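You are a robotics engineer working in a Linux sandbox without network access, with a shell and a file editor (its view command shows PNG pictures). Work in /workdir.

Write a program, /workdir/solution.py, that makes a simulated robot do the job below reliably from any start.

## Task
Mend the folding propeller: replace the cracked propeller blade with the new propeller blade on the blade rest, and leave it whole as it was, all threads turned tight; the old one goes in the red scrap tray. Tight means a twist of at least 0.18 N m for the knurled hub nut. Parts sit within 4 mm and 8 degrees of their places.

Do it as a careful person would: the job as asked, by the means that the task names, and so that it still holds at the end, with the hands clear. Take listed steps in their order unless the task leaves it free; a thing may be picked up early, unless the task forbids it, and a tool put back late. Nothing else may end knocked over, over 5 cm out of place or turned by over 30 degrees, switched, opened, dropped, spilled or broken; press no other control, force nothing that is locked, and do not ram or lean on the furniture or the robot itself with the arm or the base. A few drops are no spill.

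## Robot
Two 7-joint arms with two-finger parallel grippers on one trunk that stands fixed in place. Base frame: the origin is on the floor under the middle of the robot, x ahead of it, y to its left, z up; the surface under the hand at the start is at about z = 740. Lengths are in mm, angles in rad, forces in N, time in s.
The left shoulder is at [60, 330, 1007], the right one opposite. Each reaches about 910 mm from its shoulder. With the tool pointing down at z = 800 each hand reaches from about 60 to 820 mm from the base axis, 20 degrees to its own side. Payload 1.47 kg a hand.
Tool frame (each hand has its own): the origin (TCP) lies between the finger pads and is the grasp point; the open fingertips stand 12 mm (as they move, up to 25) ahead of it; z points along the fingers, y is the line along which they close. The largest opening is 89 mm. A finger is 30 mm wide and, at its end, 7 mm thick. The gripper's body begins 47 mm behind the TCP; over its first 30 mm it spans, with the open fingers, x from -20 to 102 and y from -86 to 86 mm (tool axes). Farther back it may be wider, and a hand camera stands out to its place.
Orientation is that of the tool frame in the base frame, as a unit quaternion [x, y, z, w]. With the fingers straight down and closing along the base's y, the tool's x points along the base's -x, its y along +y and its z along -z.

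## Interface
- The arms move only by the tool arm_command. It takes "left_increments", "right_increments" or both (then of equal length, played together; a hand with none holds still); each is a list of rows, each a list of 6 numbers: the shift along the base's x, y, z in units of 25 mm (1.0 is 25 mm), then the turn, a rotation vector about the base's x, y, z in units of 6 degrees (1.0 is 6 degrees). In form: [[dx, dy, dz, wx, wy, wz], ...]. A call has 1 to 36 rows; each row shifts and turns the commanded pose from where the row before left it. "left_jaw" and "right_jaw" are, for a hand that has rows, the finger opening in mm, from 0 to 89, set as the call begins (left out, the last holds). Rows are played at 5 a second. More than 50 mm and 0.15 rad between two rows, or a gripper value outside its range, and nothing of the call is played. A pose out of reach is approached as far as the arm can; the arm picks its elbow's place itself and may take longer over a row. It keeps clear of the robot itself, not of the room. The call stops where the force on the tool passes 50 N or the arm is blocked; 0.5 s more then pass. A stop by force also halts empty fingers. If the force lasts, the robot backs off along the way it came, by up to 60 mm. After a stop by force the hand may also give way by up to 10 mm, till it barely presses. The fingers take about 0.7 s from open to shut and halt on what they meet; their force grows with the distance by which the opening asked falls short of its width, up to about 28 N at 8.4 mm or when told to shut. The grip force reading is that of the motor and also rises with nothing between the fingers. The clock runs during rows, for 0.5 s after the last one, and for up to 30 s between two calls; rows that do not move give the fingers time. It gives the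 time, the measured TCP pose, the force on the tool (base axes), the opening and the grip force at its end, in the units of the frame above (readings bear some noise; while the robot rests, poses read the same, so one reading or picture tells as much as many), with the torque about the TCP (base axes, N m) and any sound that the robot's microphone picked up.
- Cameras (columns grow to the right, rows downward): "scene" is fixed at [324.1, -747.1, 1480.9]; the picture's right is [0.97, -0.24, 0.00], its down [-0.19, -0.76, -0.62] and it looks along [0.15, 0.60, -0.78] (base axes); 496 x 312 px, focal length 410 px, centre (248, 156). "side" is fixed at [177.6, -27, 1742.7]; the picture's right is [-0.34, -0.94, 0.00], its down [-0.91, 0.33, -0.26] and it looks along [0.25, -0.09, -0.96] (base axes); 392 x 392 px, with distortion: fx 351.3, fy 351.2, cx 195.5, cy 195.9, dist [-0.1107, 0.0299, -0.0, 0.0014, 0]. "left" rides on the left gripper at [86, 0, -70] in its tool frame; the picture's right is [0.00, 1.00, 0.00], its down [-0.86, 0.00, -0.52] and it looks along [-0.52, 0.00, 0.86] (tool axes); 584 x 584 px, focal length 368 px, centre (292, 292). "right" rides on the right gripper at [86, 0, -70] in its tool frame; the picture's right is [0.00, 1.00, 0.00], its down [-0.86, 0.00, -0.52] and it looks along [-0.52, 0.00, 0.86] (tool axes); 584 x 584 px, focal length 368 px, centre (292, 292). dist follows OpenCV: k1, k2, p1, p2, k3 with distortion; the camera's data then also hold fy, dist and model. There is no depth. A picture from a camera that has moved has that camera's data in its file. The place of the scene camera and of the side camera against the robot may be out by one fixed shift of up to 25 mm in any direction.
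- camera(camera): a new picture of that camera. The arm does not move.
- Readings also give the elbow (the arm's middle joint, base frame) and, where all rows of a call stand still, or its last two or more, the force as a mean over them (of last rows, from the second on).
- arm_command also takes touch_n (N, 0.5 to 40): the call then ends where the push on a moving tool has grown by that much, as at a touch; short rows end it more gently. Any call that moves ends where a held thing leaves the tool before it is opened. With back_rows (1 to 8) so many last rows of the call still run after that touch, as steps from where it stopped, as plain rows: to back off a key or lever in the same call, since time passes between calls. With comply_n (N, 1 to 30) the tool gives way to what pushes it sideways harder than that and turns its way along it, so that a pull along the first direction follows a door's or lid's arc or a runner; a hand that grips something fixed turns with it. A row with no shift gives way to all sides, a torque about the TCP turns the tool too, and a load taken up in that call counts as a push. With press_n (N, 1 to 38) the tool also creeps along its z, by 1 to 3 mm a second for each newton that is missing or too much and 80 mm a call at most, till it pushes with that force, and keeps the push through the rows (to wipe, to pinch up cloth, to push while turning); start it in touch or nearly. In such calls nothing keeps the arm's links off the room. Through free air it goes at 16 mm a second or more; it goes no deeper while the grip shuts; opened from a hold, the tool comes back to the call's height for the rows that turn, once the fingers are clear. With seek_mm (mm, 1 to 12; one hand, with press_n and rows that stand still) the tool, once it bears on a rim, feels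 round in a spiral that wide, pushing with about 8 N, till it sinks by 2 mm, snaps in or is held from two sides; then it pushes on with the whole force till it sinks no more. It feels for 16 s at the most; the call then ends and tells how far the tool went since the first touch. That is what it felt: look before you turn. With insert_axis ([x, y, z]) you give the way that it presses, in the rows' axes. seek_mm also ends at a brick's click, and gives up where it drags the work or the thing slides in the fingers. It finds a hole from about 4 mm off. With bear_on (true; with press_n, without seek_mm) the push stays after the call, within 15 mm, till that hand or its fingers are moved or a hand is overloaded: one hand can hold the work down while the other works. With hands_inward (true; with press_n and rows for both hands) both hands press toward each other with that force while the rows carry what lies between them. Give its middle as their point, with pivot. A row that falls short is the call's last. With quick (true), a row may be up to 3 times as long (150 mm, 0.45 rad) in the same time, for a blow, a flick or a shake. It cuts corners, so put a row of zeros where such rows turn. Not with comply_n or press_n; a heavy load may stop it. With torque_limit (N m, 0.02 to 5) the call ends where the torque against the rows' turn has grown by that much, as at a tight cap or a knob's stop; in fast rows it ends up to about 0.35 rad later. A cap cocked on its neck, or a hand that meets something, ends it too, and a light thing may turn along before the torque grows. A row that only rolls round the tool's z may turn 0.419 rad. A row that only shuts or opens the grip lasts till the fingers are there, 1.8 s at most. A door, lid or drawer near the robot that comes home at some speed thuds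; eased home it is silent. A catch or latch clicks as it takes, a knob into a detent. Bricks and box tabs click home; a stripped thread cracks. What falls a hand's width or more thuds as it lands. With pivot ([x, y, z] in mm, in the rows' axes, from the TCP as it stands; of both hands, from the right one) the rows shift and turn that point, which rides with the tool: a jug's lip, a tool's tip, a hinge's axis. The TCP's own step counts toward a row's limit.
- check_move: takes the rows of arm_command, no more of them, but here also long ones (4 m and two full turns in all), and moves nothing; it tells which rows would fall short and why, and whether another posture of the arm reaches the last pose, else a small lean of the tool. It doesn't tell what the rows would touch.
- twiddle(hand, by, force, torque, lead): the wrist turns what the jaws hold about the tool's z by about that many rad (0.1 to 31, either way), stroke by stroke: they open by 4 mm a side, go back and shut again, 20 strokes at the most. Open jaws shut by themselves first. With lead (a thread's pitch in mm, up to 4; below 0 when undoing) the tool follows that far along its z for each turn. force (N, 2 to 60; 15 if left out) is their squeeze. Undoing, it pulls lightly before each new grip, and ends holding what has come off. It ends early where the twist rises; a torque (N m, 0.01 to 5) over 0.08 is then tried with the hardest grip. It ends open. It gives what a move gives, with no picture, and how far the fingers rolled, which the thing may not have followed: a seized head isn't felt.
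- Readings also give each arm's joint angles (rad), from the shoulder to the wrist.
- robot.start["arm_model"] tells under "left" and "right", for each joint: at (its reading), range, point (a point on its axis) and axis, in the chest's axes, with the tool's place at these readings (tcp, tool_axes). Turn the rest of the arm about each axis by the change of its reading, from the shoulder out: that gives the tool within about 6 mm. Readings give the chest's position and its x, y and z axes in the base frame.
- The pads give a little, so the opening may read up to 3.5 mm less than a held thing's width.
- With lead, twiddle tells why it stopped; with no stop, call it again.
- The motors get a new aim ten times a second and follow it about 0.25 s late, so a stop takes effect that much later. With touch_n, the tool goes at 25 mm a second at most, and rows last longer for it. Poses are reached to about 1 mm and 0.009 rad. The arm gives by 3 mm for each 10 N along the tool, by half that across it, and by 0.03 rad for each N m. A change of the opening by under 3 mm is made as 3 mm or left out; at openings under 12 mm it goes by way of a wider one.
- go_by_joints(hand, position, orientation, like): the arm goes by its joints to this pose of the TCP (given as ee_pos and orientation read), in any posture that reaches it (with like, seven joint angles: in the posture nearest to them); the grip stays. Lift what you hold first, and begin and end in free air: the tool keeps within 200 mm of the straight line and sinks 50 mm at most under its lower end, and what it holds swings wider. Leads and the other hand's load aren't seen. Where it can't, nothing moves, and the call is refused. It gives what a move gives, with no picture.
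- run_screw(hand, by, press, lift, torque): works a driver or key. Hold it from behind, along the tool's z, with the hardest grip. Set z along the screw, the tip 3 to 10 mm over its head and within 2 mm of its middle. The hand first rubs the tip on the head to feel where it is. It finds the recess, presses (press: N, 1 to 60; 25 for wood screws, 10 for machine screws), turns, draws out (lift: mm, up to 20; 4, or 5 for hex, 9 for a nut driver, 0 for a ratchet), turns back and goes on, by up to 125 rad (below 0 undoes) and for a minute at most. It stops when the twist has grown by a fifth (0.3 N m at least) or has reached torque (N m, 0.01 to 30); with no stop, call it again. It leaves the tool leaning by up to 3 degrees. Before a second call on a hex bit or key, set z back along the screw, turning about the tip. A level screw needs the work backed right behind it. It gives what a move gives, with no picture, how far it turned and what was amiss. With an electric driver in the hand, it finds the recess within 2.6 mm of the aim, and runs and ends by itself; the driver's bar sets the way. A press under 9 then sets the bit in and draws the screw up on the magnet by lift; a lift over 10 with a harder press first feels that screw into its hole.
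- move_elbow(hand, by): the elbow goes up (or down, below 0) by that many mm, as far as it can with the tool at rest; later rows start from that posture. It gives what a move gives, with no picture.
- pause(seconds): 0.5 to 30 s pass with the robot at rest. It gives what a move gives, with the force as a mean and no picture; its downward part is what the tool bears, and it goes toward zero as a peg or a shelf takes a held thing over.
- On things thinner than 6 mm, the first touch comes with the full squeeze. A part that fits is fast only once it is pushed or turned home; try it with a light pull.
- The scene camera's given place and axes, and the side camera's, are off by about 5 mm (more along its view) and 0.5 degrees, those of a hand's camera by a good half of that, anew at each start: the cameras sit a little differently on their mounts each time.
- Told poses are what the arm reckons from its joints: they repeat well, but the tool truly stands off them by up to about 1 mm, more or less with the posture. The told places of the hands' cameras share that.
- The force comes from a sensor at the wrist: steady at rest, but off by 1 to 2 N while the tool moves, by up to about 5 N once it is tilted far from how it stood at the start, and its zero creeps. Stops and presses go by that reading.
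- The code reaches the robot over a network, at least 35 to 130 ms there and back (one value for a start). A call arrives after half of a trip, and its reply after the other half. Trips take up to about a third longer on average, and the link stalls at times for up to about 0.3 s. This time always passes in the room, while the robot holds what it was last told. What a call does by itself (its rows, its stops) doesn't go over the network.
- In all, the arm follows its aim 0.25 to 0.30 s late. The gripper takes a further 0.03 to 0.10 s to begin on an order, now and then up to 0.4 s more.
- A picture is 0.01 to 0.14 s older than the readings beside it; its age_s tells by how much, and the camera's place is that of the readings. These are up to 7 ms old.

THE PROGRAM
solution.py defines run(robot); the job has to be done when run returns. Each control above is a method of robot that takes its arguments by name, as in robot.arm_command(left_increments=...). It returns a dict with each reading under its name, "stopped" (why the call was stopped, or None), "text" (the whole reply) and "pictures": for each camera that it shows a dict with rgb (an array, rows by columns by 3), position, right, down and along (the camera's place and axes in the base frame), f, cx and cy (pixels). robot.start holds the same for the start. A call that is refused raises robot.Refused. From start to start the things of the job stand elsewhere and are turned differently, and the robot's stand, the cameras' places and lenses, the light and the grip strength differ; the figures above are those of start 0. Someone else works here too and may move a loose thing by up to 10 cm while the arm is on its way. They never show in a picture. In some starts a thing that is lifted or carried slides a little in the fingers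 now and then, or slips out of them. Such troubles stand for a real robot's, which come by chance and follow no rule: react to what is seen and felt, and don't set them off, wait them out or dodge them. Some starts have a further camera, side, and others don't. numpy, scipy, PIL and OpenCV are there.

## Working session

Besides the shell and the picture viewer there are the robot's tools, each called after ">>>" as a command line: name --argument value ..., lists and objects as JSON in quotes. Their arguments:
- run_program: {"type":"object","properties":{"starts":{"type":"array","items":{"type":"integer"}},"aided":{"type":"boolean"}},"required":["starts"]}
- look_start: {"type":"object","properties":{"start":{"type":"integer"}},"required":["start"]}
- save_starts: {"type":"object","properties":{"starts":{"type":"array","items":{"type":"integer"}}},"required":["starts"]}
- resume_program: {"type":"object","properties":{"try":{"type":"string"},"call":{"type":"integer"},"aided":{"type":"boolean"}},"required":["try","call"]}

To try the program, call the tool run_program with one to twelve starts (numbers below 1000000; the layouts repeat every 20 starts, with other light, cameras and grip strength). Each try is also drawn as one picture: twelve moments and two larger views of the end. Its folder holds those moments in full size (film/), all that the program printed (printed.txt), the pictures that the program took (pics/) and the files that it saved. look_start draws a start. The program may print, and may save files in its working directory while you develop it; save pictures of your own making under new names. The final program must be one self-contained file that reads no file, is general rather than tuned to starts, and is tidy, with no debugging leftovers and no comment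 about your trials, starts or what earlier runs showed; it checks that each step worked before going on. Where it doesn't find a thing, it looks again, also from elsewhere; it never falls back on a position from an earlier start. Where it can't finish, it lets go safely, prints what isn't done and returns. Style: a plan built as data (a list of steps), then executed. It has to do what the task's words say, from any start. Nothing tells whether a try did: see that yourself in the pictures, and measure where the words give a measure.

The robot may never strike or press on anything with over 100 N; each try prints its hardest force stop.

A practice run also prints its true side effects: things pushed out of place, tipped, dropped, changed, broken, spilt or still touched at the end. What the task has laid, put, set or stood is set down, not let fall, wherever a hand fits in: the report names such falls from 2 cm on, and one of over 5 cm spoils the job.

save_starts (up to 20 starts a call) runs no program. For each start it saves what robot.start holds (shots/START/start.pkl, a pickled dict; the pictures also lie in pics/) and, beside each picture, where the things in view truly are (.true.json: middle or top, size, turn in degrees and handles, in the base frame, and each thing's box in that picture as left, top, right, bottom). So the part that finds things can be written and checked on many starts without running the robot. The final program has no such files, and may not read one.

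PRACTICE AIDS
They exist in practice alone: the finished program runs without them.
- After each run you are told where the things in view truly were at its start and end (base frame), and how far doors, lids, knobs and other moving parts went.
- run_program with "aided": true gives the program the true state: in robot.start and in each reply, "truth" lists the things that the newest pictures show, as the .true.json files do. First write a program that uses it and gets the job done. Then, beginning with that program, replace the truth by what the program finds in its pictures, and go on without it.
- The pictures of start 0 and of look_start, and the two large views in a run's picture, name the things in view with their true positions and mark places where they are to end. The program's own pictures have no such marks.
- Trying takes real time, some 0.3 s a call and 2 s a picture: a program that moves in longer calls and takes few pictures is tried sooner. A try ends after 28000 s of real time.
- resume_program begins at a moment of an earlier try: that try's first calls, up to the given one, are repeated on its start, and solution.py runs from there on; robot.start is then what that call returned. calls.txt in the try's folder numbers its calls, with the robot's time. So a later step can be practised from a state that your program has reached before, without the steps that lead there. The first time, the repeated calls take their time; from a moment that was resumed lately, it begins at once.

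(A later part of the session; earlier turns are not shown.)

```bash
cd /workdir && cat dev/mk.sh && wc -l dev/vis.py dev/ctl.py dev/hook.py && cat dev/vis.py
```

```text
#!/bin/bash
cd /workdir; if [ "$1" = final ]; then cat dev/vis.py dev/ctl.py > solution.py; else cat dev/vis.py dev/ctl.py dev/hook.py > solution.py; fi; python -m py_compile solution.py && wc -l solution.py; rm -rf __pycache__
  479 dev/vis.py
  742 dev/ctl.py
   45 dev/hook.py
 1266 total
"""Mend the folding propeller: swap the cracked blade for the new one and rebuild the hub.

The right arm does the work and its hand camera does all the seeing: wire models of the parts
are fitted to the edges in its pictures. Lengths are in mm and angles in degrees. A pose is a
4 x 4 matrix. A part's frame stands at the middle of its underside (a blade's: under its eye)
with z up and x along it. The hand's frame stands at the TCP with z up the fingers, y along
their closing line and x away from the camera.
"""
import copy
import itertools
from collections import namedtuple
from dataclasses import dataclass

import cv2
import numpy as np
from scipy.spatial.transform import Rotation

TABLE = 740.0
PIN_RADIUS = 27.0                            # from the shaft to each blade's pin
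TOOL_TO_HAND = np.diag([-1.0, 1.0, -1.0])


# ---------------------------------------------------------------------------------- poses

def pose(x=0.0, y=0.0, z=0.0, yaw=0.0, pitch=0.0, roll=0.0):
    X = np.eye(4)
    X[:3, :3] = Rotation.from_euler('ZYX', [yaw, pitch, roll], degrees=True).as_matrix()
    X[:3, 3] = x, y, z
    return X


def moved(X, delta):
    """X shifted by delta[:3] and turned by the rotation vector delta[3:], in its own axes."""
    step = np.eye(4)
    step[:3, :3] = Rotation.from_rotvec(np.radians(delta[3:])).as_matrix()
    step[:3, 3] = delta[:3]
    return X @ step


def apply(X, points):
    return np.asarray(points, float) @ X[:3, :3].T + X[:3, 3]


def inverse(X):
    return np.linalg.inv(X)


def yaw_of(X):
    return np.degrees(np.arctan2(X[1, 0], X[0, 0]))


def tilt_of(X):
    return np.degrees(np.arccos(np.clip(X[2, 2], -1, 1)))


def wrap(angle):
    return (angle + 180) % 360 - 180


def apart(A, B):
    """The horizontal distance between two poses."""
    return np.linalg.norm(A[:2, 3] - B[:2, 3])


def at_height(X, z):
    Y = X.copy()
    Y[2, 3] = z
    return Y


def raised(X, by):
    return at_height(X, X[2, 3] + by)


def levelled(X):
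    return pose(*X[:3, 3], yaw_of(X))


def offset(A, B):
    """The delta by which A has to be moved to become B."""
    step = inverse(A) @ B
    return np.r_[step[:3, 3], np.degrees(Rotation.from_matrix(step[:3, :3]).as_rotvec())]


# --------------------------------------------------------------------------------- shapes

def along(line, count):
    """Evenly spaced points of a polyline, each row with its tangent: x, y, z, tx, ty, tz."""
    line = np.asarray(line, float)
    length = np.r_[0, np.cumsum(np.linalg.norm(np.diff(line, axis=0), axis=1))]

    def at(s):
        return np.stack([np.interp(s, length, column) for column in line.T], axis=1)

    s = (np.arange(count) + 0.5) / count * length[-1]
    tangent = at(s + 0.4) - at(s - 0.4)
    return np.c_[at(s), tangent / np.linalg.norm(tangent, axis=1, keepdims=True)]


def oval(half_x, half_y, radius, z, count):
    """Edge points round a rectangle with rounded corners, anticlockwise."""
    angle = np.radians(np.arange(0.01, 361, 2.5))
    cos, sin = np.cos(angle), np.sin(angle)
    return along(np.c_[radius * cos + np.sign(cos) * (half_x - radius),
                       radius * sin + np.sign(sin) * (half_y - radius), np.full(len(cos), z)], count)


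def circle(radius, z, count, x=0.0):
    return oval(radius, radius, radius, z, count) + [x, 0, 0, 0, 0, 0]


def facing(edges, eye, margin=0):
    """Which points of an anticlockwise outline lie on a wall that faces the eye."""
    to_eye = eye - edges[:, :3]
    return to_eye[:, 0] * edges[:, 4] - to_eye[:, 1] * edges[:, 3] > margin


def unhidden(edges, eye, slabs):
    """The edge points not hidden by slabs, each (half_x, half_y, corner radius, bottom, top)."""
    points, hidden = edges[:, :3], np.zeros(len(edges), bool)
    for half_x, half_y, radius, bottom, top in slabs:
        low = np.maximum(bottom, points[:, 2])
        for share in (0.1, 0.5, 1.0):
            t = (low + share * (top - low) - points[:, 2]) / (eye[2] - points[:, 2])
            crossing = np.abs(points + t[:, None] * (eye - points))[:, :2]
            outside = np.maximum(crossing - [half_x - radius, half_y - radius], 0)
            hidden |= (top > points[:, 2] + 0.5) & (np.hypot(*outside.T) < radius - 0.15)
    return edges[~hidden]


def silhouette(points, eye, count):
    """The outline of a convex body with these surface points, as the eye sees it."""
    ahead = points.mean(0) - eye
    axes = np.linalg.svd(ahead[None])[2]
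    seen = (points - eye) @ axes[1:].T / ((points - eye) @ ahead)[:, None]
    hull = cv2.convexHull(np.float32(seen / np.abs(seen).max() * 1000), returnPoints=False)[:, 0]
    return along(points[np.r_[hull, hull[0]]], count)


BASE_TOP = oval(80, 55, 2, 12, 100)
MOTOR = (30, 30, 30, 12, 50)
CLAMP_BOTTOM, CLAMP_TOP = oval(39, 22, 18.6, 0.5, 60), oval(39, 22, 18.6, 7.6, 60)
CLAMP_PIN_HOLES = np.r_[circle(3.5, 7.8, 12, PIN_RADIUS), circle(3.5, 7.8, 12, -PIN_RADIUS)]
CLAMP_BOSS = np.r_[circle(18.4, 14, 36), circle(3.2, 14, 12)]
NUT_BOTTOM, NUT_TOP = circle(13, 0, 40), np.r_[circle(13, 15, 40), circle(3.25, 15, 20)]
EYE_BOTTOM, EYE_TOP = circle(10.9, 0, 40), np.r_[circle(10.9, 12, 40), circle(3.15, 12, 20)]
CAP_DOME = [circle(22 * np.cos(a) ** 1.17, 22.2 + 25.3 * np.sin(a), 60)
            for a in np.radians(np.arange(0, 90, 4))]
CAP_SKIN = np.concatenate([circle(22, 0, 60)] + CAP_DOME)[:, :3]
TRAY_SKIN = np.r_[oval(119, 49.5, 10, 3, 200), oval(119.5, 50, 10, 29, 200)][:, :3]
# Sections of a blade: distance from the pin, half the width, rise of the leading edge.
AIRFOIL = np.array([[12, 6.6, 0.2], [24, 8, 0.6], [38, 11.2, 1.9], [52, 14.4, 4.3], [66, 15.5, 5.3],
                    [85, 15.4, 5.1], [115, 13.1, 3.5], [147, 10, 1.8], [160, 7.4, 1.1], [170, 2.7, 0.3]])
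BLADE_RIM = np.r_[AIRFOIL * [1, -1, -1], AIRFOIL[::-1]] + [0, 0, 6]
BLADE_LINES = np.concatenate(
    [along(BLADE_RIM, 100)]
    + [along([[s, -w, 6.8 - w / 6], [s, w, 6.8 + w / 6]], 5)                 # the white stripes
       for s, w in ((147.1, 8), (153.9, 7), (158.5, 6), (165, 4))])


def base_edges(eye):
    """The stand's foot. Its near walls mirror the table, so only the far edges are sharp."""
    return unhidden(BASE_TOP[~facing(BASE_TOP, eye, 15)], eye, [MOTOR])


def whole_stand_edges(eye):
    clamp = np.r_[CLAMP_TOP, CLAMP_PIN_HOLES] + [0, 0, 70, 0, 0, 0]
    cap = [(22, 22, 22, 78, 108), (18, 18, 18, 108, 118), (11, 11, 11, 118, 125)]
    return unhidden(np.r_[base_edges(eye), clamp], eye, cap)


def clamp_edges(eye):
    edges = np.r_[CLAMP_BOTTOM[facing(CLAMP_BOTTOM, eye)], CLAMP_TOP, CLAMP_PIN_HOLES, CLAMP_BOSS]
    return unhidden(edges, eye, [(18.4, 18.4, 18.4, 8, 14)])


def nut_edges(eye):
    return np.r_[NUT_BOTTOM[facing(NUT_BOTTOM, eye)], NUT_TOP]


def blade_edges(eye):
    if eye[2] < 6:                           # a blade looks the same from both its faces
        flip, shift = np.array([1, -1, -1] * 2), np.array([0, 0, 12, 0, 0, 0])
        return blade_edges(eye * flip[:3] + shift[:3]) * flip + shift
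    bottom = EYE_BOTTOM[facing(EYE_BOTTOM, eye) & (EYE_BOTTOM[:, 0] < 7)]
    return np.r_[bottom, EYE_TOP, unhidden(BLADE_LINES, eye, [(11, 11, 11, 0, 12)])]


class Shape:
    """How a thing looks: its edges from a given eye point, its colour and its plan view."""

    def __init__(self, edges, colour, plan, level, yaws, cell):
        self.edges, self.colour = edges, colour
        self.plan = plan[:, :2]              # its outline from above
        self.level = level                   # the height at which that outline shows
        self.yaws, self.cell = yaws, cell    # the steps of a search for it


HALF_TURN, FULL_TURN = np.arange(0, 180, 5), np.arange(0, 360, 4)
BASE = Shape(base_edges, 'blue', BASE_TOP, 12, HALF_TURN, 3)
WHOLE_STAND = Shape(whole_stand_edges, 'blue', BASE_TOP, 12, HALF_TURN, 3)
TRAY = Shape(lambda eye: silhouette(TRAY_SKIN, eye, 120), 'red', TRAY_SKIN[200:], 24, HALF_TURN, 4)
CAP = Shape(lambda eye: silhouette(CAP_SKIN, eye, 120), 'orange', CAP_SKIN[:60], 21, [0], 2)
CLAMP = Shape(clamp_edges, 'gold', CLAMP_TOP, 7, HALF_TURN[::2], 2)
NUT = Shape(nut_edges, 'grey', NUT_TOP[:40], 15, [0], 1)
BLADE = Shape(blade_edges, 'grey', np.r_[BLADE_RIM, EYE_TOP[5:35, :3]], 8, FULL_TURN, 2)


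# ------------------------------------------------------------------------------- pictures

def fingertips(opening):
    """How far the fingertips stand under the TCP."""
    return np.interp(opening, [44, 60, 89], [25, 22, 13])


class View:
    """A picture of the hand camera, with the hand's pose and opening when it was taken."""

    def __init__(self, picture, hand, opening, mount, tint=None):
        self.rgb = np.asarray(picture['rgb'])[..., :3].astype(np.float32)
        self.focal, self.centre = picture['f'], np.array([picture['cx'], picture['cy']]) - 0.5
        told = np.eye(4)
        told[:3, :3] = Rotation.from_matrix(
            np.c_[picture['right'], picture['down'], picture['along']]).as_matrix()
        told[:3, 3] = picture['position']
        self.camera, self.hand, self.opening = moved(told, mount), hand, opening
        upper = self.rgb[:int(0.6 * len(self.rgb)):2, ::2].reshape(-1, 3)
        pale = (upper.min(1) >= 0.65 * upper.max(1)) & (upper.sum(1) >= np.percentile(upper.sum(1), 40))
        white = np.median(upper[pale] if pale.any() else upper, axis=0) + 1     # the table's colour
        self.tint = white / white[1] if tint is None else tint
        self.white = self.tint * white[1]
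        smooth = cv2.GaussianBlur(self.rgb / white[1], (0, 0), 0.8)
        self.slope = [cv2.Sobel(smooth, cv2.CV_32F, 1 - k, k, scale=1 / 8) for k in (0, 1)]

    def remounted(self, shift):
        other = copy.copy(self)
        other.camera = moved(self.camera, shift)
        return other

    def project(self, points):
        q = apply(inverse(self.camera), points)
        return self.focal * q[:, :2] / np.maximum(q[:, 2:], 1) + self.centre

    def shows(self, points):
        """Which points lie in the picture and are not behind the fingers."""
        u, v = self.project(points).T
        rows, columns = self.rgb.shape[:2]
        inside = (u > 4) & (u < columns - 5) & (v > 4) & (v < rows - 22)
        eye = apply(inverse(self.hand), self.camera[:3, 3])
        ray = apply(inverse(self.hand), points) - eye
        t = np.minimum((15 - eye[0]) / np.maximum(ray[:, 0], 1e-6),
                       (eye[2] + fingertips(self.opening) + 1) / np.maximum(-ray[:, 2], 1e-6))
        end = eye + np.minimum(t, 1)[:, None] * ray
        return inside & ~((end[:, 0] > -16.5) & (np.abs(end[:, 1]) > self.opening / 2 - 1))

    def sharpness(self, pixels, normals, offsets):
        """The strength of edges across the normals, at these offsets from the pixels."""
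        where = np.float32(pixels[:, None] + offsets[None, :, None] * normals[:, None])
        du, dv = (cv2.remap(s, where[..., 0], where[..., 1], cv2.INTER_LINEAR) for s in self.slope)
        nu, nv = normals[:, 0, None, None], normals[:, 1, None, None]
        across, lengthwise = du * nu + dv * nv, dv * nu - du * nv
        return np.maximum(np.linalg.norm(across, axis=2) - 0.7 * np.linalg.norm(lengthwise, axis=2), 0)

    def sample(self, grid):
        """The colours at a grid of points, as shares of the table's, and which of them are seen."""
        points = grid.reshape(-1, 3)
        where = np.float32(self.project(points)).reshape(*grid.shape[:2], 2)
        rgb = cv2.remap(cv2.GaussianBlur(self.rgb, (0, 0), 0.7), where[..., 0], where[..., 1],
                        cv2.INTER_LINEAR, borderMode=cv2.BORDER_REPLICATE)
        return np.float32((rgb + 8) / (self.white + 8)), self.shows(points).reshape(grid.shape[:2])

    def share(self, colour, points):
        """The share of the points in view that have this colour."""
        rgb, seen = self.sample(np.asarray(points)[None])
        return (coloured(rgb, colour) & seen).sum() / max(seen.sum(), 1)


def coloured(rgb, colour):
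    light = np.log(rgb[..., 1])
    red, blue = np.log(rgb[..., 0]) - light, np.log(rgb[..., 2]) - light
    return {'blue': (blue > 0.11) & (red < -0.02) & (light < -0.5),
            'red': (red > 0.5) & (blue > -0.33 * red),
            'orange': (red > 0.43) & (red < 0.95) & (blue < -0.38 * red),
            'gold': (red > 0.05) & (red < 0.48) & (blue < -0.55),
            'grey': (abs(red) < 0.12) & (abs(blue + 0.1) < 0.21) & (light < -0.15) & (light > -1.1),
            'table': (abs(red) < 0.08) & (abs(blue + 0.06) < 0.14) & (light > -0.65)}[colour]


def plane_grid(x_range, y_range, z, cell):
    x, y = np.meshgrid(np.arange(*x_range, cell), np.arange(*y_range, cell))
    return np.dstack([x, y, np.full(x.shape, z)]).astype(float)


def edge_field(rgb):
    """Edge strength from 0 to 1, as a vector at twice the angle of the edge's normal."""
    smooth = cv2.GaussianBlur(rgb, (0, 0), 0.7)
    dx, dy = (cv2.Sobel(smooth, cv2.CV_32F, 1 - k, k, scale=1 / 8) for k in (0, 1))
    energy = (dx * dx + dy * dy).sum(2)
    field = np.dstack([(dx * dx - dy * dy).sum(2), 2 * (dx * dy).sum(2)])
    return field / (energy + 0.002)[..., None]


def match_edges(shape, X, view, reach):
    """Pair the shape's edge points with the picture's edges up to reach pixels away.

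    Returns the edge points in view, their places in the camera's frame, their normals in the picture,
    the distances to the edges found, and those edges' strength from 0 to 1.
    """
    edges = shape.edges(apply(inverse(X), view.camera[:3, 3]))
    edges = edges[view.shows(apply(X, edges[:, :3]))]
    if len(edges) < 5:
        return None
    points = apply(X, edges[:, :3])
    pixels = view.project(points)
    tangent = view.project(apply(X, edges[:, :3] + 0.2 * edges[:, 3:])) - pixels
    normals = tangent[:, ::-1] * [1, -1] / (np.linalg.norm(tangent, axis=1, keepdims=True) + 1e-9)
    offsets = np.arange(-reach - 1, reach + 1.1, 0.5)
    profile = view.sharpness(pixels, normals, offsets)
    middle = profile[:, 2:-2]
    strength = middle / (middle + 0.02) * (middle >= profile[:, 1:-3]) * (middle > profile[:, 3:-1])
    row, best = np.arange(len(edges)), (strength * np.exp(-0.5 * (offsets[2:-2] / reach) ** 2)).argmax(1)
    before, peak, after = (profile[row, best + k] for k in (0, 2, 4))
    fraction = np.clip(0.5 * (before - after) / np.minimum(before - 2 * peak + after, -1e-6), -0.5, 0.5)
    return (edges, apply(inverse(view.camera), points), normals, offsets[best + 2] + fraction,
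            strength[row, best])


def adjust(shape, views, guess, spreads, start, reach):
    """Least squares on the edges. Returns how far the shape and the camera are off their guesses.

    Both are given as shifts and turns in their own axes, twelve numbers in all. The spreads say
    how far each number is expected to go; a spread of 0 holds it fixed.
    """
    spreads, delta = np.array(spreads, float), np.array(start, float)
    free = spreads > 0
    for r in [r for r in (16, 13, 10, 7, 5, 4, 3) if r <= reach] + [2, 2, 1.5, 1.5]:
        X = moved(guess, delta[:6])
        normal = np.diag(spreads[free] ** -2)
        pull = -normal @ delta[free]
        for view in views:
            view = view.remounted(delta[6:])
            matches = match_edges(shape, X, view, r)
            if matches is None:
                continue
            edges, q, normals, miss, strength = matches
            push = view.focal / q[:, 2:] * np.c_[normals, -(normals * q[:, :2]).sum(1) / q[:, 2]]
            own = push @ (inverse(view.camera) @ X)[:3, :3]
            J = np.c_[own, np.radians(np.cross(edges[:, :3], own)), -push, -np.radians(np.cross(q, push))][:, free]
            weight = strength ** 2 / (1 + (2 * miss / r) ** 2) / max(0.6, 0.3 * r) ** 2
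            normal += J.T @ (weight[:, None] * J)
            pull += J.T @ (weight * miss)
        delta[free] += np.linalg.solve(normal, pull)
    return delta


def fit(shape, views, guess, spread, rounds=1, needed=0.6):
    """The shape's pose near guess that suits the views best, and the support for it.

    Each of the rounds tries again from starts all round the best pose so far.
    """
    spreads = np.r_[spread, np.zeros(6)]

    def attempt(start):
        delta = adjust(shape, views, guess, spreads, start, 10)
        return np.mean([support(shape, moved(guess, delta[:6]), view, needed) for view in views]), delta

    score, delta = attempt(np.zeros(12))
    for _ in range(rounds):
        if score > 0.85:
            break
        steps = [sign * 1.5 * step for step in np.diag(spreads)[spreads > 1] for sign in (1, -1)]
        score, delta = max([(score, delta)] + [attempt(delta + step) for step in steps], key=lambda a: a[0])
    return moved(guess, delta[:6]), score


def support(shape, X, view, needed=0.6):
    """From 0 to 1: how well the picture's edges bear out the shape at this pose.

    Lengthwise and crosswise edges count alike, and each kind is marked down where less than the
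    needed share of it is in view.
    """
    matches = match_edges(shape, X, view, 2)
    if matches is None:
        return 0.0
    seen, _, _, miss, strength = matches
    borne_out = np.minimum(1.6 * strength, 1) * np.exp(-miss ** 2 / 2)
    every = shape.edges(apply(inverse(X), view.camera[:3, 3]))
    kinds = [[(abs(edges[:, 3]) > abs(edges[:, 4])) == lengthwise for edges in (seen, every)]
             for lengthwise in (True, False)]
    return float(np.mean([borne_out[some].sum() / max(some.sum(), needed * whole.sum(), 1)
                          for some, whole in kinds]))


def flat(points, z):
    return np.c_[points[:, :2], np.full(len(points), z)]


def colour_share(shape, X, view):
    """How much of the shape's inside has its colour."""
    middle = shape.plan.mean(0)
    inside = np.concatenate([middle + k * (shape.plan - middle) for k in (0.6, 0.8)])
    return view.share(shape.colour, apply(X, flat(inside, shape.level)))


def candidates(shape, view, z, count=4):
    """The likeliest level poses of the shape round the hand, standing at height z."""
    middle, radius = view.hand[:2, 3], 40 + 0.85 * (view.hand[2, 3] - TABLE)
    cell, centre = shape.cell, (shape.plan.max(0) + shape.plan.min(0)) / 2
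    half = int(np.linalg.norm(shape.plan - centre, axis=1).max() / cell) + 6
    span = radius + half * cell + np.linalg.norm(centre)
    grid = plane_grid(middle[0] + np.array([-span, span]), middle[1] + np.array([-span, span]),
                      z + shape.level, cell)
    rgb, seen = view.sample(grid)
    layers = np.float32(np.dstack([edge_field(rgb), coloured(rgb, shape.colour)]) * seen[..., None])
    layers = cv2.GaussianBlur(layers, (0, 0), 0.8)
    edges = shape.edges(np.array([0.01, 0.02, 1e4]))
    best, best_yaw = np.full(grid.shape[:2], -1.0), np.zeros(grid.shape[:2])
    for yaw in shape.yaws:
        turn = pose(yaw=yaw)[:2, :2]
        body = np.zeros((2 * half + 1,) * 2, np.float32)
        cv2.fillPoly(body, [np.int32(np.round((shape.plan - centre) @ turn.T / cell)) + half], 1)
        fringe = cv2.dilate(body, np.ones((9, 9))) - body
        template = np.zeros(body.shape + (3,), np.float32)
        template[..., 2] = 0.6 * (body / body.sum() - 0.7 * fringe / fringe.sum())
        column, row = np.int32(np.round((edges[:, :2] - centre) @ turn.T / cell)).T + half
        angle = 2 * (np.arctan2(edges[:, 4], edges[:, 3]) + np.radians(yaw + 90))
        np.add.at(template, (row, column), np.c_[np.cos(angle), np.sin(angle), 0 * angle] / len(edges))
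        score = cv2.matchTemplate(layers, template, cv2.TM_CCORR)
        score = np.pad(score, half, constant_values=-1)
        best_yaw[score > best] = yaw
        best = np.maximum(best, score)
    found = []
    while len(found) < count and best.max() > 0.15:
        row, column = np.unravel_index(best.argmax(), best.shape)
        found.append(pose(*grid[row, column, :2], z, best_yaw[row, column]) @ pose(*-centre))
        cv2.circle(best, (int(column), int(row)), max(half // 3, 4), -1.0, -1)
    return found


def tumbles(shape, view):
    """Rough poses of the shape in the view: lying on the table, or higher up, aslant or on edge."""
    eye = view.camera[:3, 3]

    def lifted(point, by):
        return point + (eye - point) * by / (eye[2] - point[2])

    if shape is not BLADE:
        return [pose(*lifted(X[:3, 3], by), yaw_of(X)) for z in (TABLE + 15, TABLE + 75)
                for X in candidates(shape, view, z) for by in (-15, 0, 15, 30)]
    poses = []
    for X, rises in itertools.product(candidates(shape, view, TABLE + 4),
                                      ((0, 0), (12, 0), (0, 25), (35, 0), (65, 0), (55, 45))):
        root, tip = map(lifted, apply(X, [[0, 0, 6], [170, 0, 6]]), rises)
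        dx, dy, dz = tip - root
        yaw, pitch = np.degrees(np.arctan2([dy, -dz], [dx, np.hypot(dx, dy)]))
        poses += [pose(*(root + tip) / 2, yaw, pitch, roll) @ pose(-85, 0, -6) for roll in (0, -45, 45, 90)]
    return poses


class TableMap:
    """How far each place on the table is from the nearest thing or edge, as the views show it."""
    CELL, X_RANGE, Y_RANGE = 4, (100, 900), (-780, 500)

    def __init__(self, views):
        self.grid = plane_grid(self.X_RANGE, self.Y_RANGE, TABLE, self.CELL)
        taken, known = np.zeros(self.grid.shape[:2], bool), np.zeros(self.grid.shape[:2], bool)
        for view in views:
            rgb, seen = view.sample(self.grid)
            smooth = np.linalg.norm(edge_field(rgb), axis=2) < 0.55
            taken |= seen & ~(smooth & coloured(rgb, 'table'))
            known |= seen
        _, labels, stats, _ = cv2.connectedComponentsWithStats(np.uint8(taken | ~known))
        free = (labels == 0) | (stats[labels, cv2.CC_STAT_AREA] < 8)
        self.room = self.CELL * cv2.distanceTransform(np.pad(np.uint8(free), 1), cv2.DIST_L2, 5)[1:-1, 1:-1]

    def clearance(self, points):
        cells = np.int32(np.round((points[..., :2] - self.grid[0, 0, :2]) / self.CELL))
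        return self.room[np.clip(cells[..., 1], 0, len(self.room) - 1),
                         np.clip(cells[..., 0], 0, self.room.shape[1] - 1)]
```

```bash
cd /workdir && sed -n 1,420p dev/ctl.py
```

```text
# ------------------------------------------------------------------------------------ arm

SHOULDER = np.array([60.0, -330.0])
CARRY = 915.0           # the hand's height on its way: what it holds then clears the hub
TURNING_X = 430.0       # on this line a held blade swings clear of the robot and the table's back
WRIST_GAP = 15          # the wrist cannot point the hand's x this nearly away from the shoulder
STILL = [0.0] * 6


class Trouble(Exception):
    """Something did not go as planned; the step may be tried again."""


def polar(H):
    """The distance and the bearing of a pose from the shoulder."""
    dx, dy = H[:2, 3] - SHOULDER
    return np.hypot(dx, dy), np.degrees(np.arctan2(dy, dx))


def reach_at(z):
    return 64 + np.sqrt(645 ** 2 - (z - 760) ** 2)


def workable(H):
    """Whether the hand can come down to this pose from its carrying height."""
    distance, bearing = polar(H)
    return 140 < distance < reach_at(CARRY) and abs(wrap(yaw_of(H) - bearing)) > WRIST_GAP


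def within_reach(H):
    """The upright pose nearest to H that the hand can take."""
    distance, bearing = polar(H)
    wrist = np.clip((yaw_of(H) - bearing) % 360, WRIST_GAP, 360 - WRIST_GAP)
    return pose(*SHOULDER, H[2, 3], bearing) @ pose(np.clip(distance, 200, reach_at(H[2, 3])), yaw=wrist)


def rows_between(start, end, step, turn=None):
    """Rows that go straight from start to end while the yaw changes by turn, or the short way."""
    if turn is None:
        turn = wrap(yaw_of(end) - yaw_of(start))
    shift = end[:3, 3] - start[:3, 3]
    lean, last_lean = (offset(levelled(H), H) for H in (start, end))
    count = int(max(np.linalg.norm(shift) / step, (abs(turn) + np.linalg.norm(last_lean - lean)) / 8)) + 1
    attitudes = Rotation.from_matrix(
        [moved(pose(yaw=yaw_of(start) + share * turn), lean + share * (last_lean - lean))[:3, :3]
         for share in np.linspace(0, 1, count + 1)])
    spins = np.degrees((attitudes[1:] * attitudes[:-1].inv()).as_rotvec())
    return np.c_[np.tile(shift / count / 25, (count, 1)), spins / 6].tolist() + [STILL]


class Arm:
    """The right arm with its fingers and its camera."""

    def __init__(self, robot):
        self.robot, self.reading = robot, dict(robot.start)
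        self.aim = self.hand                         # the pose that the arm was last told
        self.held = None                             # the part in the fingers
        self.mount, self.tint = np.zeros(6), None    # the camera's error of place, and its colour cast
        self.sounds = ''

    def pose_of(self, side):
        H = pose(*self.reading[side + '_ee_pos'])
        H[:3, :3] = Rotation.from_quat(self.reading[side + '_orientation']).as_matrix() @ TOOL_TO_HAND
        return H

    @property
    def hand(self):
        return self.pose_of('right')

    @property
    def opening(self):
        return self.reading['right_width']

    @property
    def carrying_height(self):
        """The height of the hand at which all that hangs from it clears the hub."""
        return np.clip(CARRY + self.held.hang - 38, CARRY, 1000) if self.held else CARRY

    def call(self, control, **arguments):
        """Use one of the robot's controls. Returns why it stopped early, if it did."""
        try:
            reply = getattr(self.robot, control)(**arguments)
        except self.robot.Refused as refusal:
            raise Trouble(f'{control} was refused: {refusal}') from refusal
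        self.reading.update(reply)
        self.sounds += ''.join(line for line in reply['text'].splitlines() if line.startswith('heard'))
        stopped = reply.get('stopped') or ''
        if self.held and ('left the tool' in stopped or self.opening < 1):
            part, self.held, self.aim = self.held, None, self.hand
            part.place = None
            raise Trouble(f'the {part.name} slipped out of the fingers')
        return stopped

    def play(self, rows, side='right', **options):
        for first in range(0, len(rows), 36):
            stopped = self.call('arm_command', **{side + '_increments': rows[first:first + 36]}, **options)
            if stopped:
                return stopped
        return ''

    def swing_to(self, target, like):
        """Go to target by the joints, into the posture nearest to like."""
        orientation = Rotation.from_matrix(target[:3, :3] @ TOOL_TO_HAND).as_quat()
        self.call('go_by_joints', hand='right', position=target[:3, 3].tolist(),
                  orientation=orientation.tolist(), like=like)
        self.aim = self.hand

    def move(self, target, step=35, turn=None, opening=None):
        """Go straight to target through free air."""
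        options = {} if opening is None else {'right_jaw': opening}
        stopped = self.play(rows_between(self.aim, target, step, turn), **options)
        miss = offset(target, self.hand)
        if stopped or np.abs(miss).max() > 4:
            self.aim = self.hand
            raise Trouble(f'the hand did not get where it was sent ({stopped or "it fell short"})')
        self.aim = moved(target, 0.3 * miss)

    def feel(self, z, touch, step=5):
        """Go straight up or down to height z, but end at a push of touch N. Returns whether it did."""
        stopped = self.play(rows_between(self.aim, at_height(self.aim, z), step), touch_n=touch)
        self.aim = at_height(self.aim, self.hand[2, 3] if stopped else z)
        return bool(stopped)

    def rise(self, z):
        if self.aim[2, 3] < z - 1:
            self.move(at_height(self.aim, z), step=15)

    def turn_to(self, target):
        """The change of yaw that takes the hand to target without passing the wrist's limit."""
        here, there = polar(self.aim)[1], polar(target)[1]
        wrist = 180 - np.degrees(self.reading['right_joint angles'][6])
        wrist += wrap(yaw_of(self.aim) - here - wrist)
        return (yaw_of(target) - there) % 360 - wrist + there - here

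    def travel(self, target, opening=None):
        """Go to target: up, across, and feeling the way down."""
        z, turn = target[2, 3], self.turn_to(target)
        if apart(self.aim, target) < 10 and abs(turn) < 10:
            self.rise(z)
            height = self.aim[2, 3]
        else:
            self.rise(self.carrying_height)
            height = max(self.carrying_height, z)
        if self.held and abs(turn) > 45:
            first, second = (within_reach(pose(TURNING_X, H[1, 3], height, yaw_of(H))) for H in (self.aim, target))
            self.move(first, turn=wrap(yaw_of(first) - yaw_of(self.aim)))
            self.move(second, turn=self.turn_to(second))
            turn = self.turn_to(target)
        self.move(at_height(target, height), turn=turn, opening=opening)
        if z < height - 1 and self.feel(z, touch=10):
            raise Trouble('something is in the way of the hand')

    def set_opening(self, opening):
        self.play([STILL] * 3, right_jaw=opening)

    def twiddle(self, **arguments):
        stopped = self.call('twiddle', hand='right', **arguments)
        self.aim = self.hand
        return stopped

    def look(self):
        self.call('camera', camera='right')
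        view = View(self.reading['pictures']['right'], self.hand, self.opening, self.mount, self.tint)
        self.tint = view.tint
        return view

    def look_from(self, target, opening=89):
        self.travel(target, None if self.held else opening)
        return self.look()


# ---------------------------------------------------------------------------------- parts

BAND = np.array([[x, y, 7] for x in range(44, 55, 2) for y in range(-6, 7, 3)])   # red on the cracked blade
# Points on top of the stand: its foot, the block on that, the motor, the hub's plate, the pins and the shaft.
STAND_TOPS = np.r_[plane_grid((-80, 81), (-55, 56), 12, 10).reshape(-1, 3),
                   np.r_[oval(13, 7, 1, 40, 12) + [0, 43, 0, 0, 0, 0], circle(30, 50, 24), oval(38, 22, 19, 58, 24),
                         circle(3, 78, 4, PIN_RADIUS), circle(3, 78, 4, -PIN_RADIUS), circle(3, 110, 4)][:, :3]]
TRAY_RIM = oval(115, 45, 6, 30, 200)[:, :3]
TRAY_FLOOR = 4
BODY = (-102, 20, 86, 47)            # the gripper's body as a box: x from and to, half of y, its bottom

# A way to grip a part: how far along it, the hand's yaw on it, the TCP's height over its underside
# and its width there. A spare hold only serves to get the part out of an awkward place.
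Hold = namedtuple('Hold', 'along turn depth width spare', defaults=[False])


@dataclass(eq=False)
class Part:
    """A part of the propeller: how it is handled, and where it is."""
    name: str
    shape: Shape
    seat: np.ndarray                 # its place in the stand's frame
    height: float
    holds: list
    entry: float                     # it first meets the hub this high over its seat
    home: float                      # once it is lower than this over its seat, it has gone on
    touch: float                     # the push with which it is put on, in N
    lying: tuple                     # how far it may be rolled, pitched and yawed where it lies
    swaying: tuple                   # the same in the fingers
    cracked: bool = False

    def __post_init__(self):
        self.place = None                           # where it was last seen lying
        self.hold = self.holds[0]
        self.grip = pose(z=-self.hold.depth)        # its pose in the hand's frame
        self.tried = []                             # the holds tried since it was last got hold of

    @property
    def opening(self):
        return min(self.hold.width + 16, 89)

    @property
    def is_round(self):
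        return len(self.shape.yaws) == 1

    @property
    def hang(self):
        """How far under the TCP the held part, or else the fingers, reach."""
        return max(-apply(self.grip, flat(self.shape.plan, 0))[:, 2].min(), fingertips(self.hold.width))

    @property
    def sits_well(self):
        return not self.hold.spare and tilt_of(self.grip) < 8 and self.grip[2, 3] > -self.hold.depth - 12

    def matches(self, view, X):
        """Whether what lies at X has this part's colours. Bare metal may have any, as it mirrors."""
        if self.shape is BLADE:
            red = view.share('red', apply(X, BAND))
            return red > 0.15 if self.cracked else red < 0.5
        return self.shape is NUT or colour_share(self.shape, X, view) > 0.3

    def hand_at(self, place, hold):
        """The upright pose of the hand that has this hold on the part lying at this place."""
        x, y, z = apply(place, [hold.along, 0, 6])
        return pose(x, y, max(z - 6 + hold.depth, TABLE + fingertips(hold.width)), yaw_of(place) + hold.turn)

    def hand_for(self, place):
        """The hand's pose that puts the held part there."""
        return place @ inverse(self.grip)

    def held_boxes(self):
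        """The room that the hand takes with the part in it."""
        x, y, _ = apply(self.grip, flat(self.shape.plan, 0)).T
        return hand_boxes(self.hold) + [(x.min(), x.max(), np.abs(y).max(), -self.hold.depth)]

    def tops(self):
        return apply(self.place, flat(self.shape.plan, self.height))


def round_holds(depth, width):
    return [Hold(0, turn, depth, width) for turn in sorted(range(-150, 181, 30), key=abs)]


def blade(name, seat, cracked=False):
    holds = [Hold(0, turn, 26.5, 23) for turn in (0, 180)]
    holds += [Hold(along, turn, 16, 31, spare=True) for along in (80, 55, 105, 130) for turn in (0, 180)]
    return Part(name, BLADE, seat, 12, holds, entry=20, home=5, touch=6, lying=(7, 3, 4), swaying=(4, 3, 4),
                cracked=cracked)


def hand_boxes(hold):
    """The room that the hand takes, opened for this hold, as boxes like BODY that reach upward."""
    half = hold.width / 2 + 8
    return [BODY, (-20, 20, half + 33, 22), (-15, 15, half + 13, -fingertips(hold.width))]


def gap(H, boxes, points):
    """The least distance from the points to the boxes of a hand at H; below 0 if some are inside."""
    x, y, z = apply(inverse(H), points).T
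    return min(np.max([back - x, x - front, np.abs(y) - half, bottom - z], axis=0).min()
               for back, front, half, bottom in boxes)


def outline(box):
    """Points round a box, seen from above."""
    back, front, half, _ = box
    return oval((front - back) / 2, half, 1, 0, 28)[:, :3] + [(front + back) / 2, 0, 0]


def turned_like(X, yaw):
    """X or X turned half round, whichever has its yaw nearer to the given one."""
    return X if abs(wrap(yaw_of(X) - yaw)) <= 90 else X @ pose(yaw=180)


# ------------------------------------------------------------------------------------ job

LEFT_HAND_ASIDE = pose(200, 680, 1150, 60)
ELBOW_UP = [0, -0.3, 0, 1.9, 0, 1.4, -1.57]
OVERVIEWS = [pose(430, -30, 1100, -90), pose(430, -336, 1100, -90), pose(430, 80, 1100, 90)]
SEARCH_SPOTS = [(430, -330), (430, -110), (400, 110), (400, -550), (610, -410), (600, -190), (260, -220)]
# The hand's poses in the stand's frame from which the stand and the camera's mount are measured.
STAND_VIEWS = [pose(0, 0, 260, 180), pose(0, 0, 190, 180), pose(0, 0, 170, -90),
               pose(-90, 0, 250), pose(30, 0, 250), pose(0, 0, 165)]
HOVER = 55              # the hand has a last look at a part from this high over its grip
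OVER_HUB = 893.0        # the hand's height for a last look at the hub with a part in the fingers
SEEN = 0.6              # the support from which a thing counts as seen
# Where a part is tried on its seat, one place after the other.
POKES = [pose()] * 2 + [pose(yaw=a) @ pose(r, yaw=-a) for r, count in ((1.1, 6), (2.2, 10))
                        for a in np.arange(count) * 360 / count]


class Job:
    """What is known of the work place, and the actions that the plan is made of."""

    def __init__(self, robot):
        self.arm = Arm(robot)
        self.cap = Part('spinner cap', CAP, pose(z=78), 47, round_holds(28, 44),
                        entry=21, home=3, touch=8, lying=(1, 1, 0), swaying=(1, 3, 0))
        self.nut = Part('hub nut', NUT, pose(z=84), 15, round_holds(27, 26),
                        entry=26, home=16, touch=4, lying=(1, 1, 0), swaying=(1, 3, 0))
        self.clamp = Part('blade clamp', CLAMP, pose(z=70), 14,
                          [Hold(0, 0, 25, 44), Hold(0, 180, 25, 44),
                           Hold(0, 90, 19, 73, spare=True), Hold(0, -90, 19, 73, spare=True)],
                          entry=40, home=3, touch=6, lying=(1, 1, 5), swaying=(1, 3, 3))
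        self.old = blade('cracked blade', pose(PIN_RADIUS, 0, 58), cracked=True)
        self.new = blade('new blade', pose(PIN_RADIUS, 0, 58))
        self.other = blade('other blade', pose(-PIN_RADIUS, 0, 58, 180))
        self.parts = [self.cap, self.nut, self.clamp, self.old, self.other, self.new]
        self.stand = self.tray = self.table = None
        self.overviews = []
        self.used_spots = []

    # Finding things

    def search(self):
        """Pairs of views from opposite sides: first of the place under the hand, then of all the table."""
        arm = self.arm
        for x, y in [arm.aim[:2, 3]] + SEARCH_SPOTS:
            vantages = [within_reach(pose(x, y, 1040, yaw)) for yaw in (90, -90)]
            yield [arm.look_from(H) for H in sorted(vantages, key=lambda H: abs(arm.turn_to(H)))]

    def locate(self, name, shape, yaw, views=()):
        """Spot the stand or the tray in one of the views, or search for it, and measure it from over it."""
        def spot(view):
            fits = [fit(shape, [view], X, [8, 8, 0, 0, 0, 4], rounds=0) for X in candidates(shape, view, TABLE)]
            fits = [(X, score) for X, score in fits if score > 0.55 and colour_share(shape, X, view) > 0.35]
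            return turned_like(max(fits, key=lambda f: f[1])[0], yaw) if fits else None

        for view in itertools.chain(views, itertools.chain.from_iterable(self.search())):
            place = spot(view)
            if place is not None:
                place = spot(self.arm.look_from(within_reach(place @ pose(-40, 0, 300))))
            if place is not None:
                return place
        raise Trouble(f'the {name} is nowhere to be seen')

    def check_stand(self, view):
        """Make sure that the stand is where it was, or follow it. Returns how it has moved."""
        stand, score = fit(BASE, [view], self.stand, [3, 3, 0, 0, 0, 2], needed=0.4)
        if score < 0.45:
            stand = self.locate('motor stand', BASE, yaw_of(self.stand))
        if np.abs(offset(self.stand, stand)).max() < 1.2:
            return np.eye(4)
        shift = stand @ inverse(self.stand)
        for part in self.parts:
            if part.place is not None and self.on_hub(part.place):
                part.place = shift @ part.place
        self.stand = stand
        return shift

    def sightings(self, part, views):
        """The places at which the views agree in showing the part, however it lies; the best first."""
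        twins = [other.place[:3, 3] for other in self.parts
                 if other is not part and other.shape is part.shape and other.place is not None]
        spread = [5, 5, 6, 12, 8, 0 if part.is_round else 5]

        def best(guesses, rounds, count):
            fits = sorted((fit(part.shape, views, X, spread, rounds) for X in guesses), key=lambda f: -f[1])
            return [(X, score) for X, score in fits if any(part.matches(view, X) for view in views)
                    and all(np.linalg.norm(X[:3, 3] - twin) > 20 for twin in twins)][:count]

        rough = best([X for view in views for X in tumbles(part.shape, view)], rounds=0, count=4)
        return [X for X, score in best([X for X, _ in rough], rounds=2, count=2) if score > 0.55]

    def plan_grip(self, part, place):
        """Choose the hold on the part at this place for which the hand has room. Returns the hand's pose."""
        obstacles = self.obstacles(part)

        def merit(hold):
            H = part.hand_at(place, hold)
            room = 0 if self.on_axis(part, place) else (
                min(gap(H, hand_boxes(hold), obstacles), 8)
                + 0.3 * min(self.table.clearance(apply(H, outline(BODY))).min(), 10))
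            suits_seat = part.is_round or workable(part.hand_at(self.stand @ part.seat, hold))
            return (room + 5 * suits_seat + 100 * workable(H) - 0.02 * abs(hold.turn) - 12 * hold.spare
                    - 6 * part.tried.count(hold))

        part.hold = max(part.holds, key=merit)
        return part.hand_at(place, part.hold)

    def look_closely(self, part, lead):
        """Look for the part from just over the lead. Returns whether it is there."""
        for _ in range(3):
            view = self.arm.look_from(raised(self.plan_grip(part, lead), HOVER), part.opening)
            if self.on_hub(lead):
                lead = self.check_stand(view) @ lead
            spread = [4, 4, 3]
            if self.on_axis(part, lead):
                lead, spread = pose(*(self.stand @ part.seat)[:2, 3], lead[2, 3], yaw_of(lead)), [0.2, 0.2, 3]
            lead, score = fit(part.shape, [view], lead, np.r_[spread, part.lying], 2, needed=0.4)
            if score < SEEN or not part.matches(view, lead):
                return False
            part.place = lead
            if np.abs(offset(view.hand, raised(self.plan_grip(part, lead), HOVER))).max() < 8:
                return True
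        return False

    def find(self, part):
        """Measure the part's place, searching for it if it is not where it was last seen."""
        if part.place is not None and self.look_closely(part, part.place):
            return
        yaw = yaw_of(self.arm.aim @ part.grip if part.place is None else part.place)
        for views in self.search():
            for lead in self.sightings(part, views):
                if self.look_closely(part, lead if part.shape is BLADE else turned_like(lead, yaw)):
                    return
        raise Trouble(f'the {part.name} is nowhere to be seen')
```

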